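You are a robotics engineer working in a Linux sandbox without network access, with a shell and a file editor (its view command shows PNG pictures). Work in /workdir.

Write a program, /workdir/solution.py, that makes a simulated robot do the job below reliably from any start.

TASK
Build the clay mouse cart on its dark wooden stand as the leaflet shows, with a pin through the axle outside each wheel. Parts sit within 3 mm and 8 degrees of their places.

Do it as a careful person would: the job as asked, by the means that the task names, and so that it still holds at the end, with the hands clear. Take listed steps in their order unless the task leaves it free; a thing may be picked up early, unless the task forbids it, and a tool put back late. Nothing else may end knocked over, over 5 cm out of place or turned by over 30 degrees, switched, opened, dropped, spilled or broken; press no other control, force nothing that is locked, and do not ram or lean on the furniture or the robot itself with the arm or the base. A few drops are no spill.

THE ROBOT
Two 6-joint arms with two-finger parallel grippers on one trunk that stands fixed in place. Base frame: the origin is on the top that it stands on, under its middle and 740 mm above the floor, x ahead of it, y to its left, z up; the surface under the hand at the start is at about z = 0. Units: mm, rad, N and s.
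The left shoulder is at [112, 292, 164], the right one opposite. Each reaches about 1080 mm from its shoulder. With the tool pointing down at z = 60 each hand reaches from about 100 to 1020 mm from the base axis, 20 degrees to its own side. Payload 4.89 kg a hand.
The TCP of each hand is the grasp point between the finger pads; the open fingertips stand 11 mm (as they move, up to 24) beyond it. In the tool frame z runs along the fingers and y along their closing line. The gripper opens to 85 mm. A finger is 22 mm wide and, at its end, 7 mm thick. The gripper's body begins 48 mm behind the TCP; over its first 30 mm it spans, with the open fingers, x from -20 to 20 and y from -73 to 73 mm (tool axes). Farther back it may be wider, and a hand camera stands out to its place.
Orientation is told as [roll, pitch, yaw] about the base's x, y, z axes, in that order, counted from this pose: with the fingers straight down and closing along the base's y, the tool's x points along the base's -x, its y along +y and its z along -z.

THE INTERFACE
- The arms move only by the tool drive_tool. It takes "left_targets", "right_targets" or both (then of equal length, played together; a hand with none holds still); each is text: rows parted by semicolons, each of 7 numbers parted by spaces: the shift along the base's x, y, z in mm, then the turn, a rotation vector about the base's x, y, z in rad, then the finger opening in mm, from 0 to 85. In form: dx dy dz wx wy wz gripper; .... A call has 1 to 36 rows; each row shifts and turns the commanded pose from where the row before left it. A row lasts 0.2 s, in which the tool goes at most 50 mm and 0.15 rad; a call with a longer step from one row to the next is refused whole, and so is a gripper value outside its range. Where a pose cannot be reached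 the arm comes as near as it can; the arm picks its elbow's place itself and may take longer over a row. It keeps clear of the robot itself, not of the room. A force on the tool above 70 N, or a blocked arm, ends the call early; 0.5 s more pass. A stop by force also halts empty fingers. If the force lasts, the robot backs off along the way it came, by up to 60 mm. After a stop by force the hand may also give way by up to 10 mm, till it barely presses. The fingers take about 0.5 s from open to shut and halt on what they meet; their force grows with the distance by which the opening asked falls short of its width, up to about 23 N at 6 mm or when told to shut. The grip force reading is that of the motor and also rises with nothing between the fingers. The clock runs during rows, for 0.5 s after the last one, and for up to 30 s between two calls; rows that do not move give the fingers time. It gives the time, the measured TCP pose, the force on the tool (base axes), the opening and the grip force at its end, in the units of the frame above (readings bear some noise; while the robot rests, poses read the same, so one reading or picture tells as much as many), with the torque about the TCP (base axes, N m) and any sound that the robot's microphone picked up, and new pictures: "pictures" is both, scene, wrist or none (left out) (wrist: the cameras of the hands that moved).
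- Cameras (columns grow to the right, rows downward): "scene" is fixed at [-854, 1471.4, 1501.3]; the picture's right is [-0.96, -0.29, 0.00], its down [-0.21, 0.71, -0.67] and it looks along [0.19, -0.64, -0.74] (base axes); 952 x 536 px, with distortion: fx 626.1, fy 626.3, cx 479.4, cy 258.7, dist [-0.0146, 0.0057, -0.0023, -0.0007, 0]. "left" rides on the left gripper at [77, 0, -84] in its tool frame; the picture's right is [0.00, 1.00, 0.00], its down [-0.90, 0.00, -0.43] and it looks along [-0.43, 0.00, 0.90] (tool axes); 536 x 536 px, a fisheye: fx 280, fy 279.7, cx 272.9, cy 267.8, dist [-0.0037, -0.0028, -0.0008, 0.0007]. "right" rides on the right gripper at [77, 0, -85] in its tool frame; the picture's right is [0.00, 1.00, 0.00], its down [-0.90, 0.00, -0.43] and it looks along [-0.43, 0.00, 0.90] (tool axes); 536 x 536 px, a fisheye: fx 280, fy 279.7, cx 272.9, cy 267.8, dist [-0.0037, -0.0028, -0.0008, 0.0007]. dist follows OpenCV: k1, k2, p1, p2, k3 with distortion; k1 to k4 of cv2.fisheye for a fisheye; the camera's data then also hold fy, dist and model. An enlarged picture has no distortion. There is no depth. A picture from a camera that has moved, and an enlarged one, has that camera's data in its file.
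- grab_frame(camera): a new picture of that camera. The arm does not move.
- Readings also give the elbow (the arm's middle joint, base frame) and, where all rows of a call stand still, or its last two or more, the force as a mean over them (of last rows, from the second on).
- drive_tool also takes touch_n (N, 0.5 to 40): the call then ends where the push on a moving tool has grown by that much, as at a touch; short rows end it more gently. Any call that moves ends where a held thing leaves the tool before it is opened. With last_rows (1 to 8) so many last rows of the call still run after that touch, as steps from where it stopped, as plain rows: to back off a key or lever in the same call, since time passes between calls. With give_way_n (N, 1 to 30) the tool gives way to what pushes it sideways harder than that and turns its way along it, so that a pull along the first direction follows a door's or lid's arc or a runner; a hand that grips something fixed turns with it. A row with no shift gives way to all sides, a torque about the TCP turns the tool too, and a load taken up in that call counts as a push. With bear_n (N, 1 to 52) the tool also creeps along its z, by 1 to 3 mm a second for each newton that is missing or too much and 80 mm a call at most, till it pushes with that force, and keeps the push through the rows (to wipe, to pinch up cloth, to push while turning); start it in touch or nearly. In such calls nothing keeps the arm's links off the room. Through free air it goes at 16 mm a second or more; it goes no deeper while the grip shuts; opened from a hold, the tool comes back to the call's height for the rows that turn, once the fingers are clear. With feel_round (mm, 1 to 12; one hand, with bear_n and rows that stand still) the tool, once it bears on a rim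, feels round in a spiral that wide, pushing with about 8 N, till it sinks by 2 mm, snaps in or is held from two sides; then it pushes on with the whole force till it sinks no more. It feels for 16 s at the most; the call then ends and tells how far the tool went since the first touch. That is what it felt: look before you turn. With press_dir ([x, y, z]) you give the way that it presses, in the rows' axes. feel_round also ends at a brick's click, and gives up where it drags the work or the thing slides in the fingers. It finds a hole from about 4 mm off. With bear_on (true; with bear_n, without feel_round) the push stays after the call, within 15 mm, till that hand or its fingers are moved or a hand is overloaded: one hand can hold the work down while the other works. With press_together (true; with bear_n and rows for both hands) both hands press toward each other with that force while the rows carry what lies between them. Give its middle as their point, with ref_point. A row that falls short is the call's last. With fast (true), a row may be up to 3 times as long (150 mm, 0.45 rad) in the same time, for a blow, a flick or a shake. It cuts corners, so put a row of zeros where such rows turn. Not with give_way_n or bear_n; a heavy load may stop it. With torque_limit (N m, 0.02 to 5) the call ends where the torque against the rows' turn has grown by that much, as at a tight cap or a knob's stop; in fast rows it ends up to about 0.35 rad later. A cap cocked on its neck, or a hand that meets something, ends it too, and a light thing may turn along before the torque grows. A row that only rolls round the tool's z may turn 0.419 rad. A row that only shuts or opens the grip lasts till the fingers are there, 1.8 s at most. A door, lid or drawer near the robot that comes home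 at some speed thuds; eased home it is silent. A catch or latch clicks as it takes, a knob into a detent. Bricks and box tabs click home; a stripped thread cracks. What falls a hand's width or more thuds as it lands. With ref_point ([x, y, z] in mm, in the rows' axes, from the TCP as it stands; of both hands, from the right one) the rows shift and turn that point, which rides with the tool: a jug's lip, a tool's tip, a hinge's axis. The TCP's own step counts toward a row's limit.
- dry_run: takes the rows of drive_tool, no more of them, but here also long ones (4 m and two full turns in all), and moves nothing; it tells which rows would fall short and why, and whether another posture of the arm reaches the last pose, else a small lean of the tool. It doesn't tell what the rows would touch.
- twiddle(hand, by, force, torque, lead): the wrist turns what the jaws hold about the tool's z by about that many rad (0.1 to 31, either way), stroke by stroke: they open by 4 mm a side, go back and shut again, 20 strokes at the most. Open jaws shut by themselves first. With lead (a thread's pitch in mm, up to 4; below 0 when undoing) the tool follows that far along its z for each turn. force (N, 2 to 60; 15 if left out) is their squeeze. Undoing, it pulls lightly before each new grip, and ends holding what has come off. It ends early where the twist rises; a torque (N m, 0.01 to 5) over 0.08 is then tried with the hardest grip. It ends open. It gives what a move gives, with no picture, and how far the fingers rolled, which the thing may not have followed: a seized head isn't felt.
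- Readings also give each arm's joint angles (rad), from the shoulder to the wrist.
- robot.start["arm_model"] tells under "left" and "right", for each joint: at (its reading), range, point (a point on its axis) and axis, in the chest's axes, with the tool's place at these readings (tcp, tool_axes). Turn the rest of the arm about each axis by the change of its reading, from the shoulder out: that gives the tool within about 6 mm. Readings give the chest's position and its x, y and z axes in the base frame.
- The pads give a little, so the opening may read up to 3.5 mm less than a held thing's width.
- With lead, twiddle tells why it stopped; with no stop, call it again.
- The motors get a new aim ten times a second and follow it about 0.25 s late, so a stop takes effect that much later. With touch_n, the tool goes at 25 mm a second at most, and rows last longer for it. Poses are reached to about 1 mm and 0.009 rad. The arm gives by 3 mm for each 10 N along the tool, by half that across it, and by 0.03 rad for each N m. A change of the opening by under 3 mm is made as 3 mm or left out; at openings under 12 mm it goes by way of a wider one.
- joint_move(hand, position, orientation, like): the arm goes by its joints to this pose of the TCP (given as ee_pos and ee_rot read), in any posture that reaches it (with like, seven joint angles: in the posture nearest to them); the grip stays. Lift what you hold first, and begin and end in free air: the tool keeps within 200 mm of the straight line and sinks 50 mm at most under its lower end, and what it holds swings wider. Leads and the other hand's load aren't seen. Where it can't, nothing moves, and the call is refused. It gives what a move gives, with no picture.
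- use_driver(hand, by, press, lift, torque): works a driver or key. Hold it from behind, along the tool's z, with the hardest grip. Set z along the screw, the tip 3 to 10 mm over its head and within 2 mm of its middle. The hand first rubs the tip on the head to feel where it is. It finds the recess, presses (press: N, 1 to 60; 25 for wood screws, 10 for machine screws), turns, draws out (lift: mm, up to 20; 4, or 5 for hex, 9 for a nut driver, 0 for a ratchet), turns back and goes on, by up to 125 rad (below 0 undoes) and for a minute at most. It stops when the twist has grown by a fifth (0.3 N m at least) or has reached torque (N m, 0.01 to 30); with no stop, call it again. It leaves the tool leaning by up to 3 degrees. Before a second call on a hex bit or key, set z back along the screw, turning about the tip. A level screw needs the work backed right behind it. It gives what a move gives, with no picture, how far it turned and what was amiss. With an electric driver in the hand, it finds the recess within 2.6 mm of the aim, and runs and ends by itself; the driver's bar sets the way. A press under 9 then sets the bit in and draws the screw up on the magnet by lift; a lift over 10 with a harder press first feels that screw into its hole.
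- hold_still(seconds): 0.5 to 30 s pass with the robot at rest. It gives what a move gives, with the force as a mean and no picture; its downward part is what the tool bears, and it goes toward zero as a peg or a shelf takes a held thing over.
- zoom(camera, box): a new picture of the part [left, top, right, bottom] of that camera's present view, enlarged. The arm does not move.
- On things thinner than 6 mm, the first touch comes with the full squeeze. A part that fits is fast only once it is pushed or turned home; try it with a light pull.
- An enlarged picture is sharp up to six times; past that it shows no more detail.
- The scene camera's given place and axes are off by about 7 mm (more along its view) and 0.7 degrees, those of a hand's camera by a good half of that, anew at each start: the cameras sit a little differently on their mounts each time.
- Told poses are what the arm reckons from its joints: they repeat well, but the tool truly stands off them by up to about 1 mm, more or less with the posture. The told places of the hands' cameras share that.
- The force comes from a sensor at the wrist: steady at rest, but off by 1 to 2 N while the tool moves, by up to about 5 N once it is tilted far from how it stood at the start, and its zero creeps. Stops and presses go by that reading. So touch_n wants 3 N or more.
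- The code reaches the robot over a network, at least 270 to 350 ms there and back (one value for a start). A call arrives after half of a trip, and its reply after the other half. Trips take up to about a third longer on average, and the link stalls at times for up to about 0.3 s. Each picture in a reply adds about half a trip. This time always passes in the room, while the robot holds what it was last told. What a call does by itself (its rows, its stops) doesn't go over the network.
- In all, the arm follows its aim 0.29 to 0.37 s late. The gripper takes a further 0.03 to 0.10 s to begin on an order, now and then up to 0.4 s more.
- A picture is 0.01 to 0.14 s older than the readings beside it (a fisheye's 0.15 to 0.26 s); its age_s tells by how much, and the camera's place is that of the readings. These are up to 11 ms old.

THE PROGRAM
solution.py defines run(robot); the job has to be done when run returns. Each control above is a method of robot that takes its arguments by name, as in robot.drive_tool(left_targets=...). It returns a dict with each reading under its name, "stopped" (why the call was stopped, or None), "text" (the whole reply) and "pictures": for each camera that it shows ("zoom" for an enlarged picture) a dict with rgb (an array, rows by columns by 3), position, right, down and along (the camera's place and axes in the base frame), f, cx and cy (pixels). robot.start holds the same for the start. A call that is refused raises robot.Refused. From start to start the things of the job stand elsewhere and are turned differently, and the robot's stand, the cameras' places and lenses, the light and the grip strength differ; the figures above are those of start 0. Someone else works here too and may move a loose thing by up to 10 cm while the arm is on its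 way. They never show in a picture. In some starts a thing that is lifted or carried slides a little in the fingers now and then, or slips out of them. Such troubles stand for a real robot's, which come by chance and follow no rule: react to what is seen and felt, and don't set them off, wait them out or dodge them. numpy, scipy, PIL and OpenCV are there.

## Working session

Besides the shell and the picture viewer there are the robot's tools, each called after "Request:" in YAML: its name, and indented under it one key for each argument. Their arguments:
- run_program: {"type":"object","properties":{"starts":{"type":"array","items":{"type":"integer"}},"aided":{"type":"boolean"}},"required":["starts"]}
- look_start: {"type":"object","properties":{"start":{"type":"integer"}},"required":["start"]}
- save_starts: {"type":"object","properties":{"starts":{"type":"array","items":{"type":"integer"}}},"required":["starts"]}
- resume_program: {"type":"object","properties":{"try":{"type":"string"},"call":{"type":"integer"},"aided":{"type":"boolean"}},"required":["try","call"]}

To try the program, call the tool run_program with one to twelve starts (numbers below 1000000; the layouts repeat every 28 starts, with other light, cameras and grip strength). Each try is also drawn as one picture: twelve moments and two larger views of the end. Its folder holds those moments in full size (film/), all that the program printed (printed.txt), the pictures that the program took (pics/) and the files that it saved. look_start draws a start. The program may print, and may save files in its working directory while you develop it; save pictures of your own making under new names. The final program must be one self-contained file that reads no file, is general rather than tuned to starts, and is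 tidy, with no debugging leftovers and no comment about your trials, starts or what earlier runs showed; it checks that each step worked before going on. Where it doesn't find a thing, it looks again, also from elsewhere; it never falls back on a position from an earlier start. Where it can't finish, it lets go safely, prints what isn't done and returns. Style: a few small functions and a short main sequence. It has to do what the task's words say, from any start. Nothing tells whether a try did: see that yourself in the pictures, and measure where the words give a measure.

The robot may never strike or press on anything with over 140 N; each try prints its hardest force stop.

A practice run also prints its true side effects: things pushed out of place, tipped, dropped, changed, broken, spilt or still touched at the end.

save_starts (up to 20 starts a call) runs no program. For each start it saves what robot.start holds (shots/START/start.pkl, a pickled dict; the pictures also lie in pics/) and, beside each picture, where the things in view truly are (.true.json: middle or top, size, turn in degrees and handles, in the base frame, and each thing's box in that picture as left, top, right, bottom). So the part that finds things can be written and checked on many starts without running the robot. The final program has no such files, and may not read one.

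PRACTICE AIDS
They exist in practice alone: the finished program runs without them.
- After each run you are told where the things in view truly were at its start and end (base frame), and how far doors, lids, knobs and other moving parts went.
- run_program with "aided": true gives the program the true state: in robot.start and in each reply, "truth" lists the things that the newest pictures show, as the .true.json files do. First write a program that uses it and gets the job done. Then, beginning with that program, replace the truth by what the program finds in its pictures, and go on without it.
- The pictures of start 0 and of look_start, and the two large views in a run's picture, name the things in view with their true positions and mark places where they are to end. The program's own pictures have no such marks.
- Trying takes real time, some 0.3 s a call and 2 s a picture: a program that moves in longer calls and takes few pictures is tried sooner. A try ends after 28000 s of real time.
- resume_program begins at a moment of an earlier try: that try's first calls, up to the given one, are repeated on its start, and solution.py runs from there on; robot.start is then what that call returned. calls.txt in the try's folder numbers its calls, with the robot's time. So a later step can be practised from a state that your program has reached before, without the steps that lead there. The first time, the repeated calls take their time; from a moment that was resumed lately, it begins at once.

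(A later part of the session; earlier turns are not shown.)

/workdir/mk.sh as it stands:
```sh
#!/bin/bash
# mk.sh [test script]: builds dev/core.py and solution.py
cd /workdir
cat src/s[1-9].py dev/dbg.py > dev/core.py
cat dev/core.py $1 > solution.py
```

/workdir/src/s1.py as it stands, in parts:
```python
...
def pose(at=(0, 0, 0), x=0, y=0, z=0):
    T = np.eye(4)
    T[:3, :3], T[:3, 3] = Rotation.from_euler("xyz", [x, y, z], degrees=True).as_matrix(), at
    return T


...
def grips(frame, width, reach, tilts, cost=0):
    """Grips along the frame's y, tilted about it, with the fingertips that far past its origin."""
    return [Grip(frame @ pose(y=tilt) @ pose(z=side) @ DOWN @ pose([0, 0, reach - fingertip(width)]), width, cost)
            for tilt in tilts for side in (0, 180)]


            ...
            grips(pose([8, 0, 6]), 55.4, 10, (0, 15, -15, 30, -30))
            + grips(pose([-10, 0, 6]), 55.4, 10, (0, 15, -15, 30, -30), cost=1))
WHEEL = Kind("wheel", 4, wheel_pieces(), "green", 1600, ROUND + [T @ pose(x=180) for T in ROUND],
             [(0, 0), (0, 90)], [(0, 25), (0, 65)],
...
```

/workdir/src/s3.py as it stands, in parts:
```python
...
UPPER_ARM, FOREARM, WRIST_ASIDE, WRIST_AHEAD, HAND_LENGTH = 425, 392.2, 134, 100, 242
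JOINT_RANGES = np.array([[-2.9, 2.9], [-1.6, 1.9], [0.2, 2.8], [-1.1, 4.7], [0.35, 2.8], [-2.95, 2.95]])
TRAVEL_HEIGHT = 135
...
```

```bash
cd /workdir && cat src/s5.py src/s6.py dev/dbg.py
```

```text
# ---------------------------------------------------------------------------- planning

HOVER, RUN_UP, STAND_OFF = 5, 8, 45
LIFT = 40 * UP


@dataclass
class Reach:
    """A way for a hand to hold a part at a pose, and the opening with which it comes or goes."""
    cost: float
    hand: Hand
    grip: Grip
    pose: np.ndarray
    opening: float


def base_pose(bench, slot):
    """Where the slot's base is, or will be."""
    if slot.base is STAND or occupant(bench, SLOTS[0]):
        return bench.known(slot.base)[0].pose
    return goal(bench, SLOTS[0])


def goal(bench, slot):
    return base_pose(bench, slot) @ slot.pose


def way_out(bench, slot):
    """The shift that takes a part well clear of its slot."""
    way = base_pose(bench, slot)[:3, :3] @ slot.way_out
    return way + (HOVER + RUN_UP) * unit(way)


def misfit(kind, T, place):
    """By how many mm and degrees a part at T is off its place."""
    axes = [0, 2] if len(kind.twins) == 1 else [2]
    turn = min(max(angle(T[:3, axis], (place @ twin)[:3, axis]) for axis in axes) for twin in kind.twins)
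    return norm(carry(T, kind.middle) - carry(place, kind.middle)), turn


def occupant(bench, slot, within=(2.6, 7)):
    place = goal(bench, slot)
    return next((t for t in bench.known(slot.kind) if np.less(misfit(t.kind, t.pose, place), within).all()), None)


def open_slots(bench):
    return [slot for slot in SLOTS if not occupant(bench, slot)]


def loose_things(bench):
    mounted = [occupant(bench, slot) for slot in SLOTS]
    return [thing for thing in bench.things if thing not in mounted and thing.kind is not STAND]


def strain(bench, hand, T):
    """How awkward a tool pose is, obstacles aside."""
    tilt = angle(T[:3, 2], -UP)
    q = hand.joints(T) if tilt < 100 else None
    if q is None:
        return np.inf
    margin = np.minimum(q - JOINT_RANGES[:, 0], JOINT_RANGES[:, 1] - q).min()
    bumps = sum(norm(twist_between(T, bump) * [1, 1, 1, 40, 40, 40]) < 15 for bump in bench.bumps)
    return (tilt / 45) ** 2 + 0.1 / margin + 0.7 * (hand is not bench.nearer_hand(T[:3, 3])) + 3 * bumps


def reaches(bench, kind, place, way, but=(), holds=None):
    """The best Reach, if any, for each hand and grip on a part at that place, which leaves it by that way."""
    around = bench.around(*but)
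    if carry(place, kind.points)[:, 2].min() > BOARD_TOP / 2:
        around.append(([Piece(None, box([0, -600, 0], [700, 800, BOARD_TOP]))], pose()))
    others, everything = Solids(around), Solids(around + [(kind.pieces, place)])
    hover = way - RUN_UP * unit(way)
    sight = Solids(around + [(kind.pieces, shifted(place, hover))])
    mouth = place[:3, 3] + hover - (HOVER - 1) * unit(way)

    def reach(cost, hand, grip, T):
        tool, gap = T @ grip.pose, 10
        for shift in (0 * way, way / 3, way * 2 / 3, way, way + LIFT):
            gap = min(gap, bench.clearance(hand, shifted(tool, shift), others, grip.width))
            if gap < 1:
                return None
        room, opening = max((min(bench.clearance(hand, tool @ pose([0, 0, -back]), everything, opening)
                                 for back in np.linspace(0, STAND_OFF, 5)), opening)
                            for opening in np.clip(grip.width + np.array([6, 12, 20]), 16, 85))
        hidden = way is not LIFT and sight.entry((shifted(tool, hover) @ CAMERA)[:3, 3], [mouth]).min() < 1
        return Reach(cost + 3 / gap + 3 / room + 2 * hidden, hand, grip, T, opening) if room > 1 else None

    found = {}
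    for hand, grip in holds or product(bench.hands, kind.grips):
        poses = [place @ twin for twin in kind.twins]
        best = None
        for cost, T in sorted(((strain(bench, hand, T @ grip.pose), T) for T in poses), key=lambda pair: pair[0]):
            if cost + 0.7 < (best.cost if best else np.inf):
                best = min(filter(None, (best, reach(cost, hand, grip, T))), key=lambda r: r.cost, default=None)
        if best:
            found[hand, grip] = best
    return found


def cheapest(takes, puts):
    """The cost of the best hold that suits both ends of a move, and that hold."""
    return min(((takes[hold].cost + puts[hold].cost + hold[1].cost, hold) for hold in takes if hold in puts),
               key=lambda pair: pair[0], default=(np.inf, None))


def way_off(bench, thing):
    """The way a thing has to leave: off the slot that it is on, else up."""
    slots = [slot for slot in SLOTS if slot.kind is thing.kind and occupant(bench, slot, (20, 25)) is thing]
    return way_out(bench, slots[0]) if slots else LIFT


def ways_to_take(bench, thing, but=()):
    way = way_off(bench, thing)
    others = Solids([(ROOM, pose())] + [t.solid for t in loose_things(bench) if t not in (thing, *but)])
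    gaps = [others.distance(thing.points + way * part).min() for part in np.linspace(0, 1, 9)]
    return {} if min(gaps) < min(gaps[0], 0) - 1.5 else reaches(bench, thing.kind, thing.pose, way, (thing, *but))


def ways_to_mount(bench, slot, but=(), holds=None):
    return reaches(bench, slot.kind, goal(bench, slot), way_out(bench, slot), but, holds)


def free_spots(bench, near, but):
    """A few points of bare table with room around them, the nearest first."""
    solids, spots = Solids(bench.around(*but)[1:]), []
    disc = lathe([(0, 0), (25, 0), (50, 0), (70, 0)], 12)
    grid = [np.array([x, y, 0]) for x in range(220, 601, 20) for y in range(-380, 661, 20)]
    for spot in sorted(grid, key=lambda spot: norm(spot - near)):
        if (all(norm(spot - other) > 90 for other in spots) and solids.distance([spot + 30 * UP])[0] > 90
                and bench.bare(spot + disc)):
            spots.append(spot)
    return spots[:5]


def plan_aside(bench, kind, takes, near, but=()):
    """The hold and the Reach for laying a part on the table so that it is easy to mount from there."""
    slot = next((slot for slot in open_slots(bench) if slot.kind is kind), None)
    mounts = ways_to_mount(bench, slot, but) if slot else {}
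    best = np.inf, None, None
    for spot in free_spots(bench, near, but):
        for (x, y), z in product(kind.rests, range(0, 360, 45)):
            T = pose(spot, x, y, z) @ pose(-kind.middle)
            T = shifted(T, (0.5 - carry(T, kind.points)[:, 2].min()) * UP)
            puts = reaches(bench, kind, T, LIFT, but, list(takes))
            cost, hold = cheapest(takes, puts)
            if cost + 4 < best[0]:
                again = cheapest(reaches(bench, kind, T, LIFT, but, list(mounts)), mounts)[0]
                cost += min(again, 30 + angle(T[:3, 2], UP) / 10)
                best = min(best, (cost, hold, puts[hold]), key=lambda plan: plan[0])
        if best[0] < 20:
            break
    return best[1:]


def plan_take(bench, slot, thing):
    """What to pick up, and how: the thing itself to mount or to turn it, or else one that is in its way."""
    takes, mounts = ways_to_take(bench, thing), ways_to_mount(bench, slot, [thing])
    cost, hold = cheapest(takes, mounts)
    note('plan', slot.name, euler(thing.pose), len(takes), len(mounts), round(cost, 1)) #DBG
    if cost < 14:
        return thing, takes[hold]
    near = [t for t in loose_things(bench) if t is not thing and Solids([t.solid]).distance(thing.points).min() < 90]
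    blockers = [t for t in near if cheapest(ways_to_take(bench, thing, [t]), mounts)[0] < min(cost, 14)]
    for other in blockers + [thing] + near:
        ways = ways_to_take(bench, other)
        aside = plan_aside(bench, other.kind, ways, other.middle, [other])[0] if ways else None
        note('  aside', other.kind.name, len(ways), aside is not None) #DBG
        if aside:
            return other, ways[aside]
    if hold:
        return thing, takes[hold]
    raise Setback(f"there is no way to take the {thing.kind.name}")


# ---------------------------------------------------------------------------- handling

def fetch(bench, slot):
    """The nearest loose part for the slot, freshly seen."""
    for _ in range(2 * len(REGIONS)):
        parts = [thing for thing in loose_things(bench) if thing.kind is slot.kind]
        if not parts:
            bench.search()
            continue
        part = min(parts, key=lambda thing: norm(thing.middle - goal(bench, slot)[:3, 3]))
        bench.scan(bench.nearer_hand(part.middle), part.middle, 190 + 0.6 * part.kind.size)
        if part in loose_things(bench):
            return part
    raise Setback(f"no {slot.kind.name} is in sight")


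def confirm(bench, hand, thing):
    """Makes sure that the thing is still where it was seen."""
    view, before = hand.photo(thing.middle, 20 + 1.1 * thing.kind.size), thing.middle
    if not bench.track(thing, [view], leeway=(1.5, 1.5, 0.6, 1.5, 1.5, 2)) or norm(thing.middle - before) > 4:
        raise Setback(f"the {thing.kind.name} has moved")
    return view


def check_hold(hand):
    if hand.width() < hand.load_width - 4:
        raise Setback(f"the {hand.load.kind.name} has slipped out")


def gauge_load(bench, hand, view, grasped):
    """Measures how the part lies between the fingers, given how it lay when it was grasped."""
    check_hold(hand)
    kind, pads = hand.load.kind, view.tool @ pose([0, 0, fingertip(hand.load_width) - 7])
    for leeway in ((1.5, 0.4, 0.4, 1, 1.5, 1), (3, 0.6, 12, 1.5, 15, 1.5)):
        T, share = fit(kind, view.tool @ grasped, [view], bench.around()[1:], leeway, pads)
        hand.load.pose = inv(view.tool) @ T
        note('  load', euler(inv(pads) @ T @ inv(grasped) @ inv(view.tool) @ pads), round(share, 2), hand.width()) #DBG
        if share > LIKELY and misfit(kind, hand.load.pose, grasped)[0] < 2 * leeway[2] + 1.2:
            return
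    raise Setback(f"the {kind.name} does not show in the hand")


def pick(bench, thing, take):
    hand, grip, way = take.hand, take.grip, way_off(bench, thing)
    tool = inv(thing.pose) @ take.pose @ grip.pose
    note('pick', thing.kind.name, hand.name, euler(take.pose @ grip.pose @ DOWN), grip.width, take.opening, hand.reading['time']) #DBG
    hand.set_opening(take.opening)
    bench.travel(hand, thing.pose @ tool @ pose([0, 0, -STAND_OFF]))
    slack = twist_between(confirm(bench, hand, thing).tool, hand.aim)
    if not hand.slide(moved(thing.pose @ tool, slack), step=5, touch_n=5):
        bench.bumps.append(take.pose @ grip.pose)
        raise Setback(f"the fingers met something at the {thing.kind.name}")
    view = confirm(bench, hand, thing)
    hand.set_opening(0)
    note('  width', hand.width(), hand.force()) #DBG
    if not -4 < hand.width() - grip.width < 3:
        hand.set_opening(take.opening)
        bench.bumps.append(take.pose @ grip.pose)
        raise Setback(f"the fingers did not close on the {thing.kind.name}")
    off = twist_between(pose(), inv(view.tool) @ thing.pose @ tool)
    hand.load = Thing(thing.kind, twisted(off * [1, 0, 1, 0, 1, 0]) @ inv(tool))
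    hand.load_width = grip.width
    bench.things.remove(thing)
    if not hand.slide(shifted(hand.aim, way), step=5):
        raise Setback(f"the {thing.kind.name} did not come along")
    view = hand.photo(carry(hand.aim, hand.load.middle), 20 + 1.1 * thing.kind.size)
    gauge_load(bench, hand, view, hand.load.pose)


def release(bench, hand, opening):
    """Lets go, draws back, and notes where the part has been left."""
    thing = Thing(hand.load.kind, hand.aim @ hand.load.pose)
    hand.set_opening(opening)
    hand.load = None
    bench.things.append(thing)
    hand.slide(hand.aim @ pose([0, 0, -STAND_OFF]), step=10)
    return thing


def gauge(bench, hand, slot, grasped, seen):
    """Measures the held part and its base in one picture."""
    base = bench.known(slot.base)[0]
    view = hand.photo(carry(base.pose, slot.pose[:3, 3] + slot.way_out), 45 + 0.9 * slot.kind.size)
    gauge_load(bench, hand, view, grasped)
    base.pose = seen
    if not bench.track(base, [view], leeway=(1.5, 1.5, 0.4, 0.4, 0.4, 1)):
        raise Setback(f"the {base.kind.name} has moved")
    return view


def mount(bench, hand, slot, put):
    """Lines the held part up with its slot, puts it on, and lets go once it is seen to be home."""
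    base = bench.known(slot.base)[0]
    grasped, seen, seat = hand.load.pose, base.pose, inv(base.pose) @ put.pose
    out, depth = unit(way_out(bench, slot)), norm(slot.way_out)
    note('mount', slot.name, euler(put.pose @ put.grip.pose @ DOWN), put.opening, round(put.cost, 1), hand.reading['time']) #DBG

    def tool_at(distance):
        return shifted(base.pose @ seat, distance * out) @ inv(hand.load.pose)

    def miss(view, offset=0):
        """How far the part has still to go in, and how far it is off sideways."""
        shift = (view.tool @ hand.load.pose - base.pose @ seat)[:3, 3] - offset
        note('  miss', shift, hand.force()) #DBG
        return shift @ out, norm(np.cross(shift, out))

    bench.travel(hand, shifted(tool_at(depth + HOVER + RUN_UP), LIFT))
    slack, step = np.zeros(6), 5
    for nudge in (0, 0, 1.2, -1.2):
        offset = nudge * hand.aim[:3, 0]
        for _ in range(5):
            hover = shifted(moved(tool_at(depth + HOVER), slack), offset)
            if not hand.drive(straight(hand.aim, shifted(hover, RUN_UP * out), step)
                              + straight(shifted(hover, RUN_UP * out), hover, 3), touch_n=8):
                raise Setback(f"the {slot.kind.name} met something")
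            view = gauge(bench, hand, slot, grasped, seen)
            slack = twist_between(view.tool, hand.aim)
            left, aside = miss(view, offset)
            if aside < 0.4:
                break
        hand.slide(shifted(hand.aim, (0.3 - left) * out), step=1.5, touch_n=4)
        note('  pushed', hand.reading['stopped']) #DBG
        left, aside = miss(gauge(bench, hand, slot, grasped, seen))
        if left < 2.5 and aside < 2:
            thing = release(bench, hand, put.opening)
            thing.pose = base.pose @ seat
            return
        hand.slide(shifted(hand.aim, (depth + HOVER - left) * out), step=3)
    raise Setback(f"the {slot.name} would not go on")


def lay_aside(bench, hand):
    """Lays the held part on a free spot of the table."""
    kind = hand.load.kind
    hold = hand, Grip(inv(hand.load.pose), hand.load_width, 0)
    put = plan_aside(bench, kind, {hold: Reach(0, *hold, None, 0)}, hand.aim[:3, 3])[1]
    if put is None:
        raise Setback(f"there is no place for the {kind.name}")
    tool = put.pose @ put.grip.pose
    note('aside', euler(put.pose), euler(tool @ DOWN), hand.reading['time']) #DBG
    bench.travel(hand, shifted(tool, LIFT / 2))
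    hand.slide(tool, step=2, touch_n=4)
    release(bench, hand, put.opening)


def advance(bench, slot):
    """Moves one part: into the slot if that can be done, else aside."""
    thing, take = plan_take(bench, slot, fetch(bench, slot))
    hand = take.hand
    pick(bench, thing, take)
    hold = hand, Grip(inv(hand.load.pose), hand.load_width, 0)
    put = ways_to_mount(bench, slot, holds=[hold]).get(hold) if thing.kind is slot.kind else None
    if put:
        mount(bench, hand, slot, put)
        inspect(bench, hand)
    else:
        lay_aside(bench, hand)


def inspect(bench, hand):
    bench.scan(hand, goal(bench, SLOTS[0])[:3, 3] + 15 * UP, 250)


def recover(bench):
    """Empties the hands and takes them up from the table."""
    for hand in bench.hands:
        if hand.load is not None and hand.width() < hand.load_width - 4:
            bench.regions.insert(0, np.r_[hand.aim[:2, 3], 30])
            hand.load = None
            hand.set_opening(30)
        if hand.load is not None:
            lay_aside(bench, hand)
        elif hand.aim[2, 3] < 150:
            hand.slide(hand.aim @ pose([0, 0, -STAND_OFF]), step=10)


def run(robot):
    bench = Bench(robot)
    bench.get_bearings()
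    tries = {slot: 0 for slot in SLOTS}
    while open_slots(bench) and tries[open_slots(bench)[0]] < 3:
        slot = open_slots(bench)[0]
        tries[slot] += 1
        try:
            advance(bench, slot)
        except Setback as setback:
            note('SETBACK', setback, [(h.reading['stopped'], h.reading['time']) for h in bench.hands if 'stopped' in h.reading]) #DBG
            recover(bench)
    for hand in bench.hands:
        bench.park(hand)
    for slot in open_slots(bench):
        print(f"Not done: the {slot.name} is not in its place.")


import pickle, time as _time
_log = open('log.txt', 'w')
def note(*a):
    with np.printoptions(precision=2, suppress=True, linewidth=200):
        print(*a, flush=True, file=_log)
def euler(T): return np.r_[T[:3,3],Rotation.from_matrix(T[:3,:3]).as_euler('xyz',degrees=True)].round(1)
```

```bash
cd /workdir && python - <<'E'
import re
s=open('src/s3.py').read()
s=s.replace("[0.2, 2.8], [-1.1","[0.2, 2.85], [-1.1")
open('src/s3.py','w').write(s)
s=open('src/s1.py').read()
s=s.replace("""            + grips(pose([-10, 0, 6]), 55.4, 10, (0, 15, -15, 30, -30), cost=1))""","""            + grips(pose([-10, 0, 6]), 55.4, 10, (0, 15, -15, 30, -30), cost=1)
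            + grips(pose([18, 0, 6]), 55.4, 8, (20, 30), cost=1))""")
open('src/s1.py','w').write(s)
s=open('src/s5.py').read()
s=s.replace("for other in blockers + [thing] + near:","for other in blockers + [thing] + ([] if takes else near):")
open('src/s5.py','w').write(s)
E
./mk.sh; export OMP_NUM_THREADS=1 OPENBLAS_NUM_THREADS=1; cat dev/t3.py; time python dev/t3.py 26; ls runs
```

```text
from data import *
import core,time
from fake import Fake
core.note=lambda *a:print('   ',*a) if a[0]!='seen' and '-v' in sys.argv else None
for s in [int(a) for a in sys.argv[1:] if a!='-v'] or STARTS:
    G,th=load(s); b=Bench(Fake(s)); t0=time.time()
    b.leaflet=leaflet_tent([g for g in G if g[2]==0][0][3]); b.things=th
    b.views=[v for g in G if g[2] for v in g[3]]
    for k in KINDS:
        for g in G:
            if g[2]==420 and len(b.known(k))<k.count: b.things+=recognise(k,g[3],b.known(k),b.around()[1:])[:1]
    b.racks=list(filter(None,map(rack_under,b.things))); out=[]
    for it in range(16):
        if not open_slots(b): break
        slot=open_slots(b)[0]; parts=[t for t in loose_things(b) if t.kind is slot.kind]
        if not parts: out.append('no '+slot.name); break
        part=min(parts,key=lambda t:norm(t.middle-goal(b,slot)[:3,3]))
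        try: thing,take=plan_take(b,slot,part)
        except Setback as e: out.append(str(e)); break
        hold=take.hand,take.grip; b.things.remove(thing)
        put=ways_to_mount(b,slot,holds=[hold]).get(hold) if thing.kind is slot.kind else None
        tag=''
        if not put: put=plan_aside(b,thing.kind,{hold:take},thing.middle)[1]; tag='ASIDE%s'%put.pose[:2,3].round()
        tl=lambda r:angle((r.pose@r.grip.pose)[:3,2],-UP)
        out.append(f"{thing.kind.name[:3]}{take.hand.name[0].upper()}{thing.kind.grips.index(take.grip)} {take.cost:.0f}+{put.cost:.0f}"+(f" t{tl(take):.0f}/{tl(put):.0f}" if max(tl(take),tl(put))>8 else '')+tag)
        b.things.append(Thing(thing.kind,put.pose))
    print(s,'%.0fs'%(time.time()-t0),' | '.join(out),flush=True)
26 55s bodL22 4+4 t30/30 | wheL0 1+4 | wheL0 1+4 | wheL0 1+4 t15/0 | wheL0 1+5 t12/0 | pinL0 1+1 | pinL0 1+1 | pinL1 1+1 | pinL1 1+1 | parL15 2+2 t52/26ASIDE[ 263. -260.] | thrL5 1+3 t20/20 | parR5 2+2 t38/30
002_start1
004_start2
005_start2
006_start11
007_start0
007_start1
007_start13
007_start15
007_start17
007_start18
007_start22
007_start23
007_start26
007_start5
007_start7
007_start9
008_start13
008_start15
008_start16
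008_start17
008_start18
008_start2
008_start20
008_start23
008_start26
008_start27
008_start4
008_start9
real	0m56.289s
user	0m54.629s
sys	0m1.592s
```

View /workdir/start0/pics/000_scene.png

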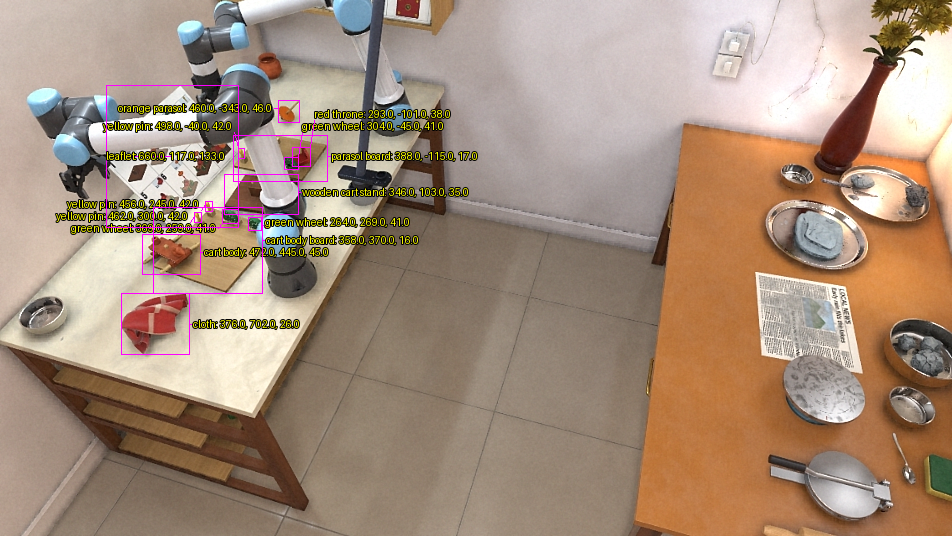

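Request:
run_program:
  starts: [3,10]

```text
start 3: the program crashed; ended at 607 s after 278 calls; force stops 0; side effects: cart pin is still touched; picture: runs/009_start3/film.png
truly, at the start (base frame, mm): wooden cart stand middle [368.0, 108.0, 35.0], turned -84.0 degrees; cart body middle [355.0, 442.0, 48.0], turned -172.0 degrees; green wheel middle [396.0, 258.0, 41.0], turned -180.0 degrees; yellow pin middle [485.0, 308.0, 42.0], turned -90.0 degrees; green wheel middle [412.0, -49.0, 41.0], turned 176.0 degrees; yellow pin middle [500.0, -49.0, 42.0], turned -94.0 degrees; green wheel middle [291.0, 258.0, 41.0], turned -180.0 degrees; yellow pin middle [485.0, 253.0, 42.0], turned -90.0 degrees; green wheel middle [307.0, -42.0, 41.0], turned 176.0 degrees; yellow pin middle [497.0, -104.0, 42.0], turned -94.0 degrees; red throne middle [515.0, -182.0, 38.0], turned -37.0 degrees; orange parasol middle [305.0, -301.0, 46.0], turned 179.0 degrees; cart body board middle [375.0, 368.0, 16.0], turned -90.0 degrees; parasol board middle [386.0, -117.0, 17.0], turned -94.0 degrees; leaflet middle [662.0, 150.0, 133.0], turned -87.0 degrees; cloth middle [376.0, 702.0, 26.0], its own corners [[373.0, 703.0, 1.0], [333.0, 795.0, 10.0], [325.0, 652.0, 16.0], [321.0, 599.0, 1.0]], 20% lying open
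truly, at the end (base frame, mm): wooden cart stand middle [368.0, 108.0, 35.0], turned -84.0 degrees; cart body middle [355.0, 107.0, 80.0], turned -85.0 degrees; green wheel middle [409.0, 163.0, 52.0], turned -175.0 degrees; yellow pin middle [485.0, 308.0, 42.0], turned -90.0 degrees; green wheel middle [418.0, 62.0, 52.0], turned 5.0 degrees; yellow pin middle [421.0, 47.0, 69.0], turned 17.0 degrees; green wheel middle [317.0, 154.0, 52.0], turned -175.0 degrees; yellow pin middle [484.0, 253.0, 82.0], turned -90.0 degrees; green wheel middle [327.0, 55.0, 52.0], turned 5.0 degrees; yellow pin middle [327.0, 39.0, 69.0], turned 38.0 degrees; red throne middle [515.0, -182.0, 38.0], turned -37.0 degrees; orange parasol middle [305.0, -301.0, 46.0], turned 179.0 degrees; cart body board middle [375.0, 368.0, 16.0], turned -90.0 degrees; leaflet middle [662.0, 150.0, 133.0], turned -87.0 degrees; parasol board middle [386.0, -117.0, 17.0], turned -94.0 degrees; leaflet middle [565.0, -644.0, 513.0], turned -180.0 degrees
Traceback (most recent call last):
  File "solution.py", line 1237, in run
    advance(bench, slot)
    ~~~~~~~^^^^^^^^^^^^^
  File "solution.py", line 1202, in advance
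    pick(bench, thing, take)
    ~~~~^^^^^^^^^^^^^^^^^^^^
  File "solution.py", line 1119, in pick
    gauge_load(bench, hand, view, hand.load.pose)
    ~~~~~~~~~~^^^^^^^^^^^^^^^^^^^^^^^^^^^^^^^^^^^
  File "solution.py", line 1092, in gauge_load
    raise Setback(f"the {kind.name} does not show in the hand")
<run_path>.Setback: the pin does not show in the hand

During handling of the above exception, another exception occurred:

Traceback (most recent call last):
  File "solution.py", line 1240, in run
    recover(bench)
    ~~~~~~~^^^^^^^
  File "solution.py", line 1224, in recover
    lay_aside(bench, hand)
    ~~~~~~~~~^^^^^^^^^^^^^
  File "solution.py", line 1190, in lay_aside
    raise Setback(f"there is no place for the {kind.name}")
<run_path>.Setback: there is no place for the pin

start 10: the program crashed; ended at 731 s after 342 calls; force stops 0; side effects: cart seat is still touched; picture: runs/009_start10/film.png
truly, at the start (base frame, mm): wooden cart stand middle [358.0, 165.0, 35.0], turned 94.0 degrees; cart body middle [254.0, 515.0, 48.0], turned -95.0 degrees; green wheel middle [354.0, 323.0, 41.0], turned -178.0 degrees; yellow pin middle [441.0, 377.0, 42.0], turned -88.0 degrees; green wheel middle [359.0, 5.0, 41.0], turned -180.0 degrees; yellow pin middle [448.0, 10.0, 42.0], turned -90.0 degrees; green wheel middle [249.0, 319.0, 41.0], turned -178.0 degrees; yellow pin middle [443.0, 322.0, 42.0], turned -88.0 degrees; green wheel middle [254.0, 5.0, 41.0], turned -180.0 degrees; yellow pin middle [448.0, -45.0, 42.0], turned -90.0 degrees; red throne middle [206.0, -171.0, 38.0], turned -19.0 degrees; orange parasol middle [637.0, -159.0, 46.0], turned 19.0 degrees; cart body board middle [328.0, 432.0, 16.0], turned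 -88.0 degrees; parasol board middle [338.0, -65.0, 17.0], turned -90.0 degrees; cloth middle [326.0, 752.0, 26.0], its own corners [[323.0, 753.0, 1.0], [283.0, 845.0, 10.0], [275.0, 702.0, 16.0], [271.0, 649.0, 1.0]], 20% lying open; leaflet middle [621.0, 229.0, 133.0], turned -88.0 degrees
truly, at the end (base frame, mm): wooden cart stand middle [358.0, 163.0, 35.0], turned 94.0 degrees; cart body middle [345.0, 162.0, 80.0], turned -84.0 degrees; green wheel middle [399.0, 217.0, 52.0], turned 6.0 degrees; yellow pin middle [306.0, 224.0, 69.0], turned 50.0 degrees; green wheel middle [409.0, 119.0, 52.0], turned 6.0 degrees; yellow pin middle [412.0, 103.0, 69.0], turned 151.0 degrees; green wheel middle [307.0, 208.0, 52.0], turned 3.0 degrees; yellow pin middle [399.0, 233.0, 69.0], turned 160.0 degrees; green wheel middle [317.0, 109.0, 52.0], turned 6.0 degrees; yellow pin middle [319.0, 94.0, 69.0], turned -40.0 degrees; red throne middle [367.0, 159.0, 111.0], turned -84.0 degrees; orange parasol middle [637.0, -159.0, 46.0], turned 19.0 degrees; leaflet middle [621.0, 229.0, 133.0], turned -88.0 degrees; parasol board middle [338.0, -65.0, 17.0], turned -90.0 degrees; cart body board middle [328.0, 432.0, 16.0], turned -88.0 degrees; leaflet middle [515.0, -594.0, 513.0], turned -180.0 degrees
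Traceback (most recent call last):
  File "solution.py", line 1237, in run
    advance(bench, slot)
    ~~~~~~~^^^^^^^^^^^^^
  File "solution.py", line 1206, in advance
    mount(bench, hand, slot, put)
    ~~~~~^^^^^^^^^^^^^^^^^^^^^^^^
  File "solution.py", line 1167, in mount
    raise Setback(f"the {slot.kind.name} met something")
<run_path>.Setback: the throne met something

During handling of the above exception, another exception occurred:

Traceback (most recent call last):
  File "solution.py", line 1240, in run
    recover(bench)
    ~~~~~~~^^^^^^^
  File "solution.py", line 1224, in recover
    lay_aside(bench, hand)
    ~~~~~~~~~^^^^^^^^^^^^^
  File "solution.py", line 1190, in lay_aside
    raise Setback(f"there is no place for the {kind.name}")
<run_path>.Setback: there is no place for the throne
```

```bash
cd /workdir && cat runs/009_start3/log.txt | cut -c1-170 | grep -v '^seen' | head -150
```

```text
calibrate right 4 [ 366.6  108.3    1.3    0.     0.  -173.4] [-4.6  3.2 -1.8 -0.1  0.1  0.3] 0.93
calibrate left 4 [ 368.2  108.9    1.7   -0.     0.  -173.5] [ 2.4  1.2  4.6 -0.2 -0.3 -0.1] 0.99
leaflet [[572.0, -82.0, 0.0], [725.0, -75.0, 265.0], [767.0, -74.0, 0.0], [552.0, 378.0, 0.0], [705.0, 385.0, 265.0], [747.0, 386.0, 0.0]]
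  track stand [ 368.   109.1    1.8   -0.1    0.1 -173.5] by [-0.24  0.19  0.12] 0.96
SETBACK the left hand did not get through [(None, 32.3), (None, 75.4)]
  track wheel [396.  259.   40.7 -85.5  86.9   4.4] by [-0.35  1.33  0.36] 0.94
  track wheel [291.2 258.6  40.7 -93.   86.5  -2.5] by [-0.24  1.29  0.25] 0.93
  track pin [484.8 308.6  12.8  -0.5  -0.   31.3] by [-0.55 -0.47 -0.66] 0.91
  track pin [484.1 253.9  12.8   0.5  -0.2 136.3] by [-0.81  0.1  -1.1 ] 0.89
  track pin [484.6 308.7  12.8   0.1   0.4  32.4] by [-0.16  0.05  0.01] 0.88
  track body [356.1 429.6  28.9   0.   -0.1  98. ] by [-0.05 -0.01 -0.29] 0.9
plan body [356.1 429.6  28.9   0.   -0.1  98. ] 26 44 4.1
pick body left [355.  437.5  44.9  -0.    0.1 -82. ] 55.4 75.4 104.2
  track body [357.  428.9  28.7   0.2  -0.2  98. ] by [ 0.81 -0.68 -0.19] 0.97
  track body [357.1 428.9  28.6   0.2  -0.1  97.9] by [ 0.12  0.06 -0.12] 0.92
  width 55.9 [-2.4  0.   1.6]
  load [-0.1  0.3 -0.  -0.3 -0.2 -0.1] 0.85 55.9
mount body [359.4 107.7  76.4  -0.2  -0.2   6.5] 75.4 3.1 124.8
  load [ 0.5 -0.   0.9  0.1 -1.7 -0.1] 0.76 55.9
  track stand [ 368.6  109.1    2.    -0.1    0.  -173.5] by [0.62 0.03 0.19] 0.99
  miss [-0.38  0.25 15.24] [-0.2  0.1 -3.7]
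  load [ 0.2  0.1  2.   0.3  0.4 -0. ] 0.91 55.9
  track stand [ 368.3  108.9    1.7   -0.1    0.  -173.5] by [ 0.32 -0.19 -0.06] 1.0
  miss [ 0.01 -0.12 13.64] [-0.2 -0.2 -4.1]
  pushed stopped in row 10 (left hand): the force on the tool changed by as much as was asked; the commanded pose now lies on the row's line, as far along as the tool got
  load [0.2 0.  2.  0.4 0.3 0. ] 0.92 55.9
  track stand [ 368.3  109.     1.8   -0.1    0.  -173.5] by [ 0.27 -0.12 -0.01] 1.0
  miss [-0.19  0.04  2.75] [-0.4  0.  -2.4]
  load [ 2.3 -0.1  2.2  0.1 -7.   0. ] 0.55 55.9
  load [-0.   0.   8.6  0.3  1.   0.1] 0.95 55.9
  track stand [ 368.6  108.9    1.8   -0.1    0.  -173.5] by [ 0.62 -0.21  0.03] 1.0
  miss [-0.67  0.17  8.59] [-0.2  0.  -3.8]
  load [ 2.6 -0.2  0.6 -0.5 -4.1 -0.2] 0.37 55.9
  load [-0.   0.   8.7  0.4  1.   0.1] 0.94 55.9
  track stand [ 368.5  109.     1.8   -0.1    0.  -173.5] by [ 0.45 -0.12 -0.03] 0.99
  miss [ 0.08 -0.42 15.27] [-0.2 -0.1 -4.1]
  load [ 2.8 -0.   0.5 -0.6 -4.6 -0.2] 0.39 55.9
  load [0.  0.  8.7 0.4 1.  0.1] 0.95 55.9
  track stand [ 368.2  108.9    1.8   -0.1    0.  -173.5] by [ 0.24 -0.18 -0.03] 1.0
  miss [ 0.13 -0.28 15.29] [-0.6 -0.1 -4. ]
  pushed stopped in row 11 (left hand): the force on the tool changed by as much as was asked; the commanded pose now lies on the row's line, as far along as the tool got
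  load [ 2.4  0.5  0.5 -2.9 -2.5 -0.6] 0.33 55.9
  load [0.  0.  8.7 0.5 1.1 0.1] 0.96 55.9
  track stand [ 368.6  108.9    1.7   -0.1    0.  -173.5] by [ 0.57 -0.15 -0.12] 1.0
  miss [-0.18 -0.24  1.09] [-0.7 -0.1 -2.6]
  track stand [ 368.2  109.     1.8   -0.1   -0.1 -173.5] by [-0.33  0.02  0.1 ] 0.99
  track wheel [396.4 258.8  41.1 -69.5  87.2  19.2] by [ 0.4  -0.24  0.34] 0.91
  track pin [485.5 253.4  14.6  -1.    0.3 142. ] by [ 1.32 -0.44  1.77] 0.9
  track body [ 368.3  108.5   61.    -0.1    0.1 -173.7] by [-0.3  -0.33  1.34] 0.89
  track wheel [ 412.   -48.1   39.7  114.5   88.2 -158.9] by [0.55 1.27 0.8 ] 0.89
  track pin [502.3 -49.1  13.2  -1.6   1.8 104.2] by [0.81 3.04 3.38] 0.84
plan rear left wheel [ 412.   -48.1   39.7  114.5   88.2 -158.9] 16 16 5.1
pick wheel left [413.2 -47.7  77.1  -0.8   1.7  -3.5] 14 34 185.0
  track wheel [412.4 -47.7  39.9  89.4  88.5 175.9] by [0.31 0.41 0.22] 1.0
  track wheel [412.6 -48.1  40.3  87.2  88.4 173.8] by [ 0.27 -0.41  0.43] 0.99
  width 14.0 [0.  0.  0.7]
  load [ 0.   0.3 -0.1 -0.   0.1  0.1] 1.0 14.0
mount rear left wheel [419.6  64.2  89.7   0.   -0.3   6.4] 20 4.4 204.6
  load [ 0.   0.1 -0.  -0.1  0.1 -0.2] 1.0 14.0
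  track body [ 368.3  108.5   61.1   -0.     0.2 -173.8] by [-0.01  0.03  0.08] 0.85
  miss [  4.2  -39.63  -0.93] [-0.2 -0.4 -0.5]
  load [ 0.   0.  -0.  -0.1  0.1 -0.1] 1.0 14.0
  track body [ 368.1  108.7   61.1   -0.1    0.2 -173.8] by [-0.13  0.17  0.04] 0.81
  miss [  4.18 -39.24   0.14] [-0.1  0.1 -1. ]
  pushed None
  load [ 0.1  0.  -0.   0.1  0.2 -0.1] 1.0 14.0
  track body [ 367.3  108.6   61.    -0.1    0.  -174.2] by [-0.98  0.08 -0.05] 0.88
  miss [ 0.23 -1.43  0.29] [ 0.2 -1.3 -1.8]
  track stand [ 367.9  109.2    1.6   -0.2   -0.2 -173.5] by [-0.31  0.25 -0.12] 1.0
  track wheel [396.5 259.3  40.6 -62.   87.   26.9] by [ 0.11  0.52 -0.43] 0.94
  track pin [485.9 255.   13.8  -2.3  -0.3 140. ] by [ 0.42  1.58 -0.77] 0.8
  track body [ 367.3  109.3   60.9   -0.1    0.  -173.8] by [ 0.07  0.72 -0.06] 0.88
  track wheel [418.5  64.1  51.2  31.   88.7 127.2] by [ 0.43  0.   -1.21] 0.92
  track wheel [ 307.2  -41.5   40.1   94.9   86.7 -178.8] by [ 0.22 -0.5   0.18] 0.95
plan front left wheel [ 307.2  -41.5   40.1   94.9   86.7 -178.8] 16 17 5.1
pick wheel left [309.4 -41.4  77.5  -0.3   3.3  -3.7] 14 34 257.6
  track wheel [307.8 -41.5  40.2  89.7  86.6 176.2] by [ 0.56 -0.    0.07] 1.0
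  track wheel [307.6 -41.5  40.3  89.7  86.5 176.2] by [-0.17 -0.02  0.14] 0.98
  width 14.0 [0.5 0.2 0.9]
  load [-0.1  0.3  0.  -0.   0.   0.2] 1.0 14.0
mount front left wheel [326.   54.8  90.    0.1  -0.4   6.3] 20 4.1 272.7
  load [ 0.   0.   0.  -0.1  0.1 -0.2] 1.0 14.0
  track body [ 367.5  109.    60.9   -0.     0.  -173.9] by [ 0.16 -0.31  0.05] 0.97
  miss [  1.94 -41.37  -0.63] [ 0.  -0.6 -0.7]
  load [ 0.   0.   0.1 -0.1  0.1 -0.2] 1.0 14.0
  track body [ 367.5  108.8   60.9   -0.     0.  -174. ] by [ 0.19 -0.49  0.04] 0.89
  miss [  4.75 -38.31   0.35] [-0.2 -0.1 -0.4]
  load [ 0.   0.   0.  -0.1  0.1 -0.2] 1.0 14.0
  track body [ 367.5  109.1   60.9   -0.     0.  -173.9] by [ 0.18 -0.19  0.04] 0.94
  miss [  3.99 -39.67  -0.03] [ 0.  -0.3 -0.4]
  pushed None
  load [ 0.   0.  -0.1 -0.   0.1 -0.2] 1.0 14.0
  track body [ 366.9  109.5   60.9   -0.1    0.  -174.3] by [-0.48  0.21 -0.01] 0.86
  miss [ 0.05  0.31 -0.4 ] [-0.1  0.  -0.8]
  track stand [ 368.   109.7    2.    -0.1   -0.3 -173.8] by [0.09 0.5  0.4 ] 0.98
  track wheel [396.5 259.1  41.1 -66.1  85.2  22.3] by [ 0.01 -0.17  0.49] 0.87
  track pin [485.7 254.3  14.3  -1.8  -0.1 141. ] by [-0.23 -0.76  0.42] 0.82
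  track body [ 367.5  109.7   61.4   -0.     0.1 -175.2] by [0.66 0.16 0.47] 0.86
  track wheel [ 417.4   62.8   51.8   95.7   88.2 -169.9] by [-1.08 -1.28  0.64] 0.86
  track wheel [325.6  57.3  51.6  -1.   88.9  94.2] by [-0.36  1.49 -0.65] 0.88
  track wheel [396.4 258.5  40.2 -96.3  84.7  -6.1] by [-0.05 -0.6  -0.93] 0.95
  track pin [485.5 308.7  13.3  -0.6  -0.5  34.9] by [0.81 0.05 0.5 ] 0.96
  track pin [484.7 253.9  13.2   0.4  -0.2 141.3] by [-0.91 -0.32 -1.11] 0.95
plan rear right wheel [396.4 258.5  40.2 -96.3  84.7  -6.1] 16 16 5.5
pick wheel left [402.7 258.9  77.1  -0.6   9.7   0. ] 14 26 319.4
  track wheel [396.9 258.9  40.2 -89.6  84.8   0.6] by [ 0.43  0.4  -0.03] 1.0
  track wheel [396.9 258.7  40.3 -88.7  84.9   1.5] by [ 0.01 -0.16  0.17] 0.98
  width 14.0 [0.  1.  0.1]
  load [-0.   0.3 -0.   0.5  0.1  0. ] 1.0 14.0
mount rear right wheel [ 409.7  163.2   89.6    0.4   -0.2 -175.1] 20 5.0 335.5
  load [-0.1  0.   0.1  0.1  0.  -0.1] 1.0 14.0
  track body [ 367.9  108.6   61.4   -0.1    0.1 -175.3] by [ 0.36 -1.09  0.04] 0.97
  miss [-7.17 38.74 -0.43] [ 0.   0.5 -0.3]
  load [-0.1  0.1  0.   0.1  0.  -0.1] 1.0 14.0
  track body [ 367.7  108.8   61.4   -0.     0.1 -175.4] by [ 0.13 -0.88  0.  ] 0.92
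  miss [-2.72 39.39 -0.17] [ 0.2  0.2 -1. ]
  load [-0.1  0.1 -0.   0.   0.  -0.1] 1.0 14.0
  track body [ 367.8  108.6   61.4   -0.1    0.1 -175.4] by [ 0.23 -1.08  0.01] 0.89
  miss [-3.77 40.05  0.79] [ 0.   0.  -0.6]
  load [-0.1  0.1  0.   0.   0.1 -0.1] 1.0 14.0
  track body [ 367.9  108.7   61.4   -0.1    0.1 -175.5] by [ 0.41 -0.93  0.04] 1.0
  miss [-4.15 38.97 -0.73] [ 0.1  0.7 -0.5]
  load [-0.1  0.1  0.   0.   0.  -0.1] 1.0 14.0
  track body [ 368.   108.6   61.4   -0.1    0.1 -175.4] by [ 0.45 -1.06  0.01] 0.92
  miss [-2.98 39.07  0.6 ] [-0.2  0.3 -0.8]
  pushed None
  load [-0.1  0.1 -0.  -0.   0.1 -0.1] 1.0 14.0
  track body [ 367.7  107.9   61.6   -0.1    0.2 -175.9] by [ 0.17 -1.79  0.2 ] 0.85
  miss [-0.5   1.12 -0.12] [-0.4  1.  -2. ]
  track stand [ 368.4  109.1    1.4   -0.1   -0.5 -174.2] by [ 0.33 -0.6  -0.65] 0.95
  track pin [485.6 254.   14.3  -1.6   0.2 142.5] by [0.81 0.04 1.14] 0.85
  track body [ 368.   109.1   61.    -0.     0.1 -175.6] by [ 0.35  1.24 -0.56] 0.85
  track wheel [ 417.7   62.    51.3   93.    86.1 -173.1] by [ 0.26 -0.83 -0.46] 0.92
  track wheel [325.7  56.9  51.1   8.8  89.2 103.6] by [ 0.03 -0.37 -0.5 ] 0.91
  track wheel [ 409.9  162.7   51.2  -85.    78.  -170.2] by [-0.14  2.19 -2.12] 0.69
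  track wheel [291.5 258.2  40.3 -94.5  85.3  -4.2] by [ 0.28 -0.38 -0.36] 0.93
plan front right wheel [291.5 258.2  40.3 -94.5  85.3  -4.2] 16 15 5.5
pick wheel left [298.1 258.5  77.2  -0.4  10.3   0.3] 14 34 395.2
  track wheel [291.8 258.7  40.1 -88.9  85.3   1.3] by [ 0.37  0.48 -0.17] 1.0
  track wheel [292.  258.5  40.2 -88.3  85.5   1.9] by [ 0.16 -0.21  0.11] 1.0
  width 14.0 [-0.3  0.9  0. ]
  load [ 0.   0.3 -0.1  0.2  0.2  0.2] 1.0 14.0
mount front right wheel [ 318.6  155.2   89.9    0.2    0.  -175.4] 20 4.3 409.7
  load [-0.1  0.   0.1 -0.   0.1 -0.1] 1.0 14.0
  track body [ 368.2  108.    61.     0.     0.1 -175.4] by [ 0.15 -1.17  0.03] 0.91
  miss [-7.55 38.02 -0.22] [-0.3  0.3 -0.6]
  load [-0.1  0.   0.1 -0.   0.1 -0.1] 1.0 14.0
  track body [ 368.4  108.1   61.    -0.     0.  -175.5] by [ 0.35 -1.    0.05] 0.9
  miss [-3.29 38.89  0.03] [-0.2  0.1 -0.4]
  pushed None
```

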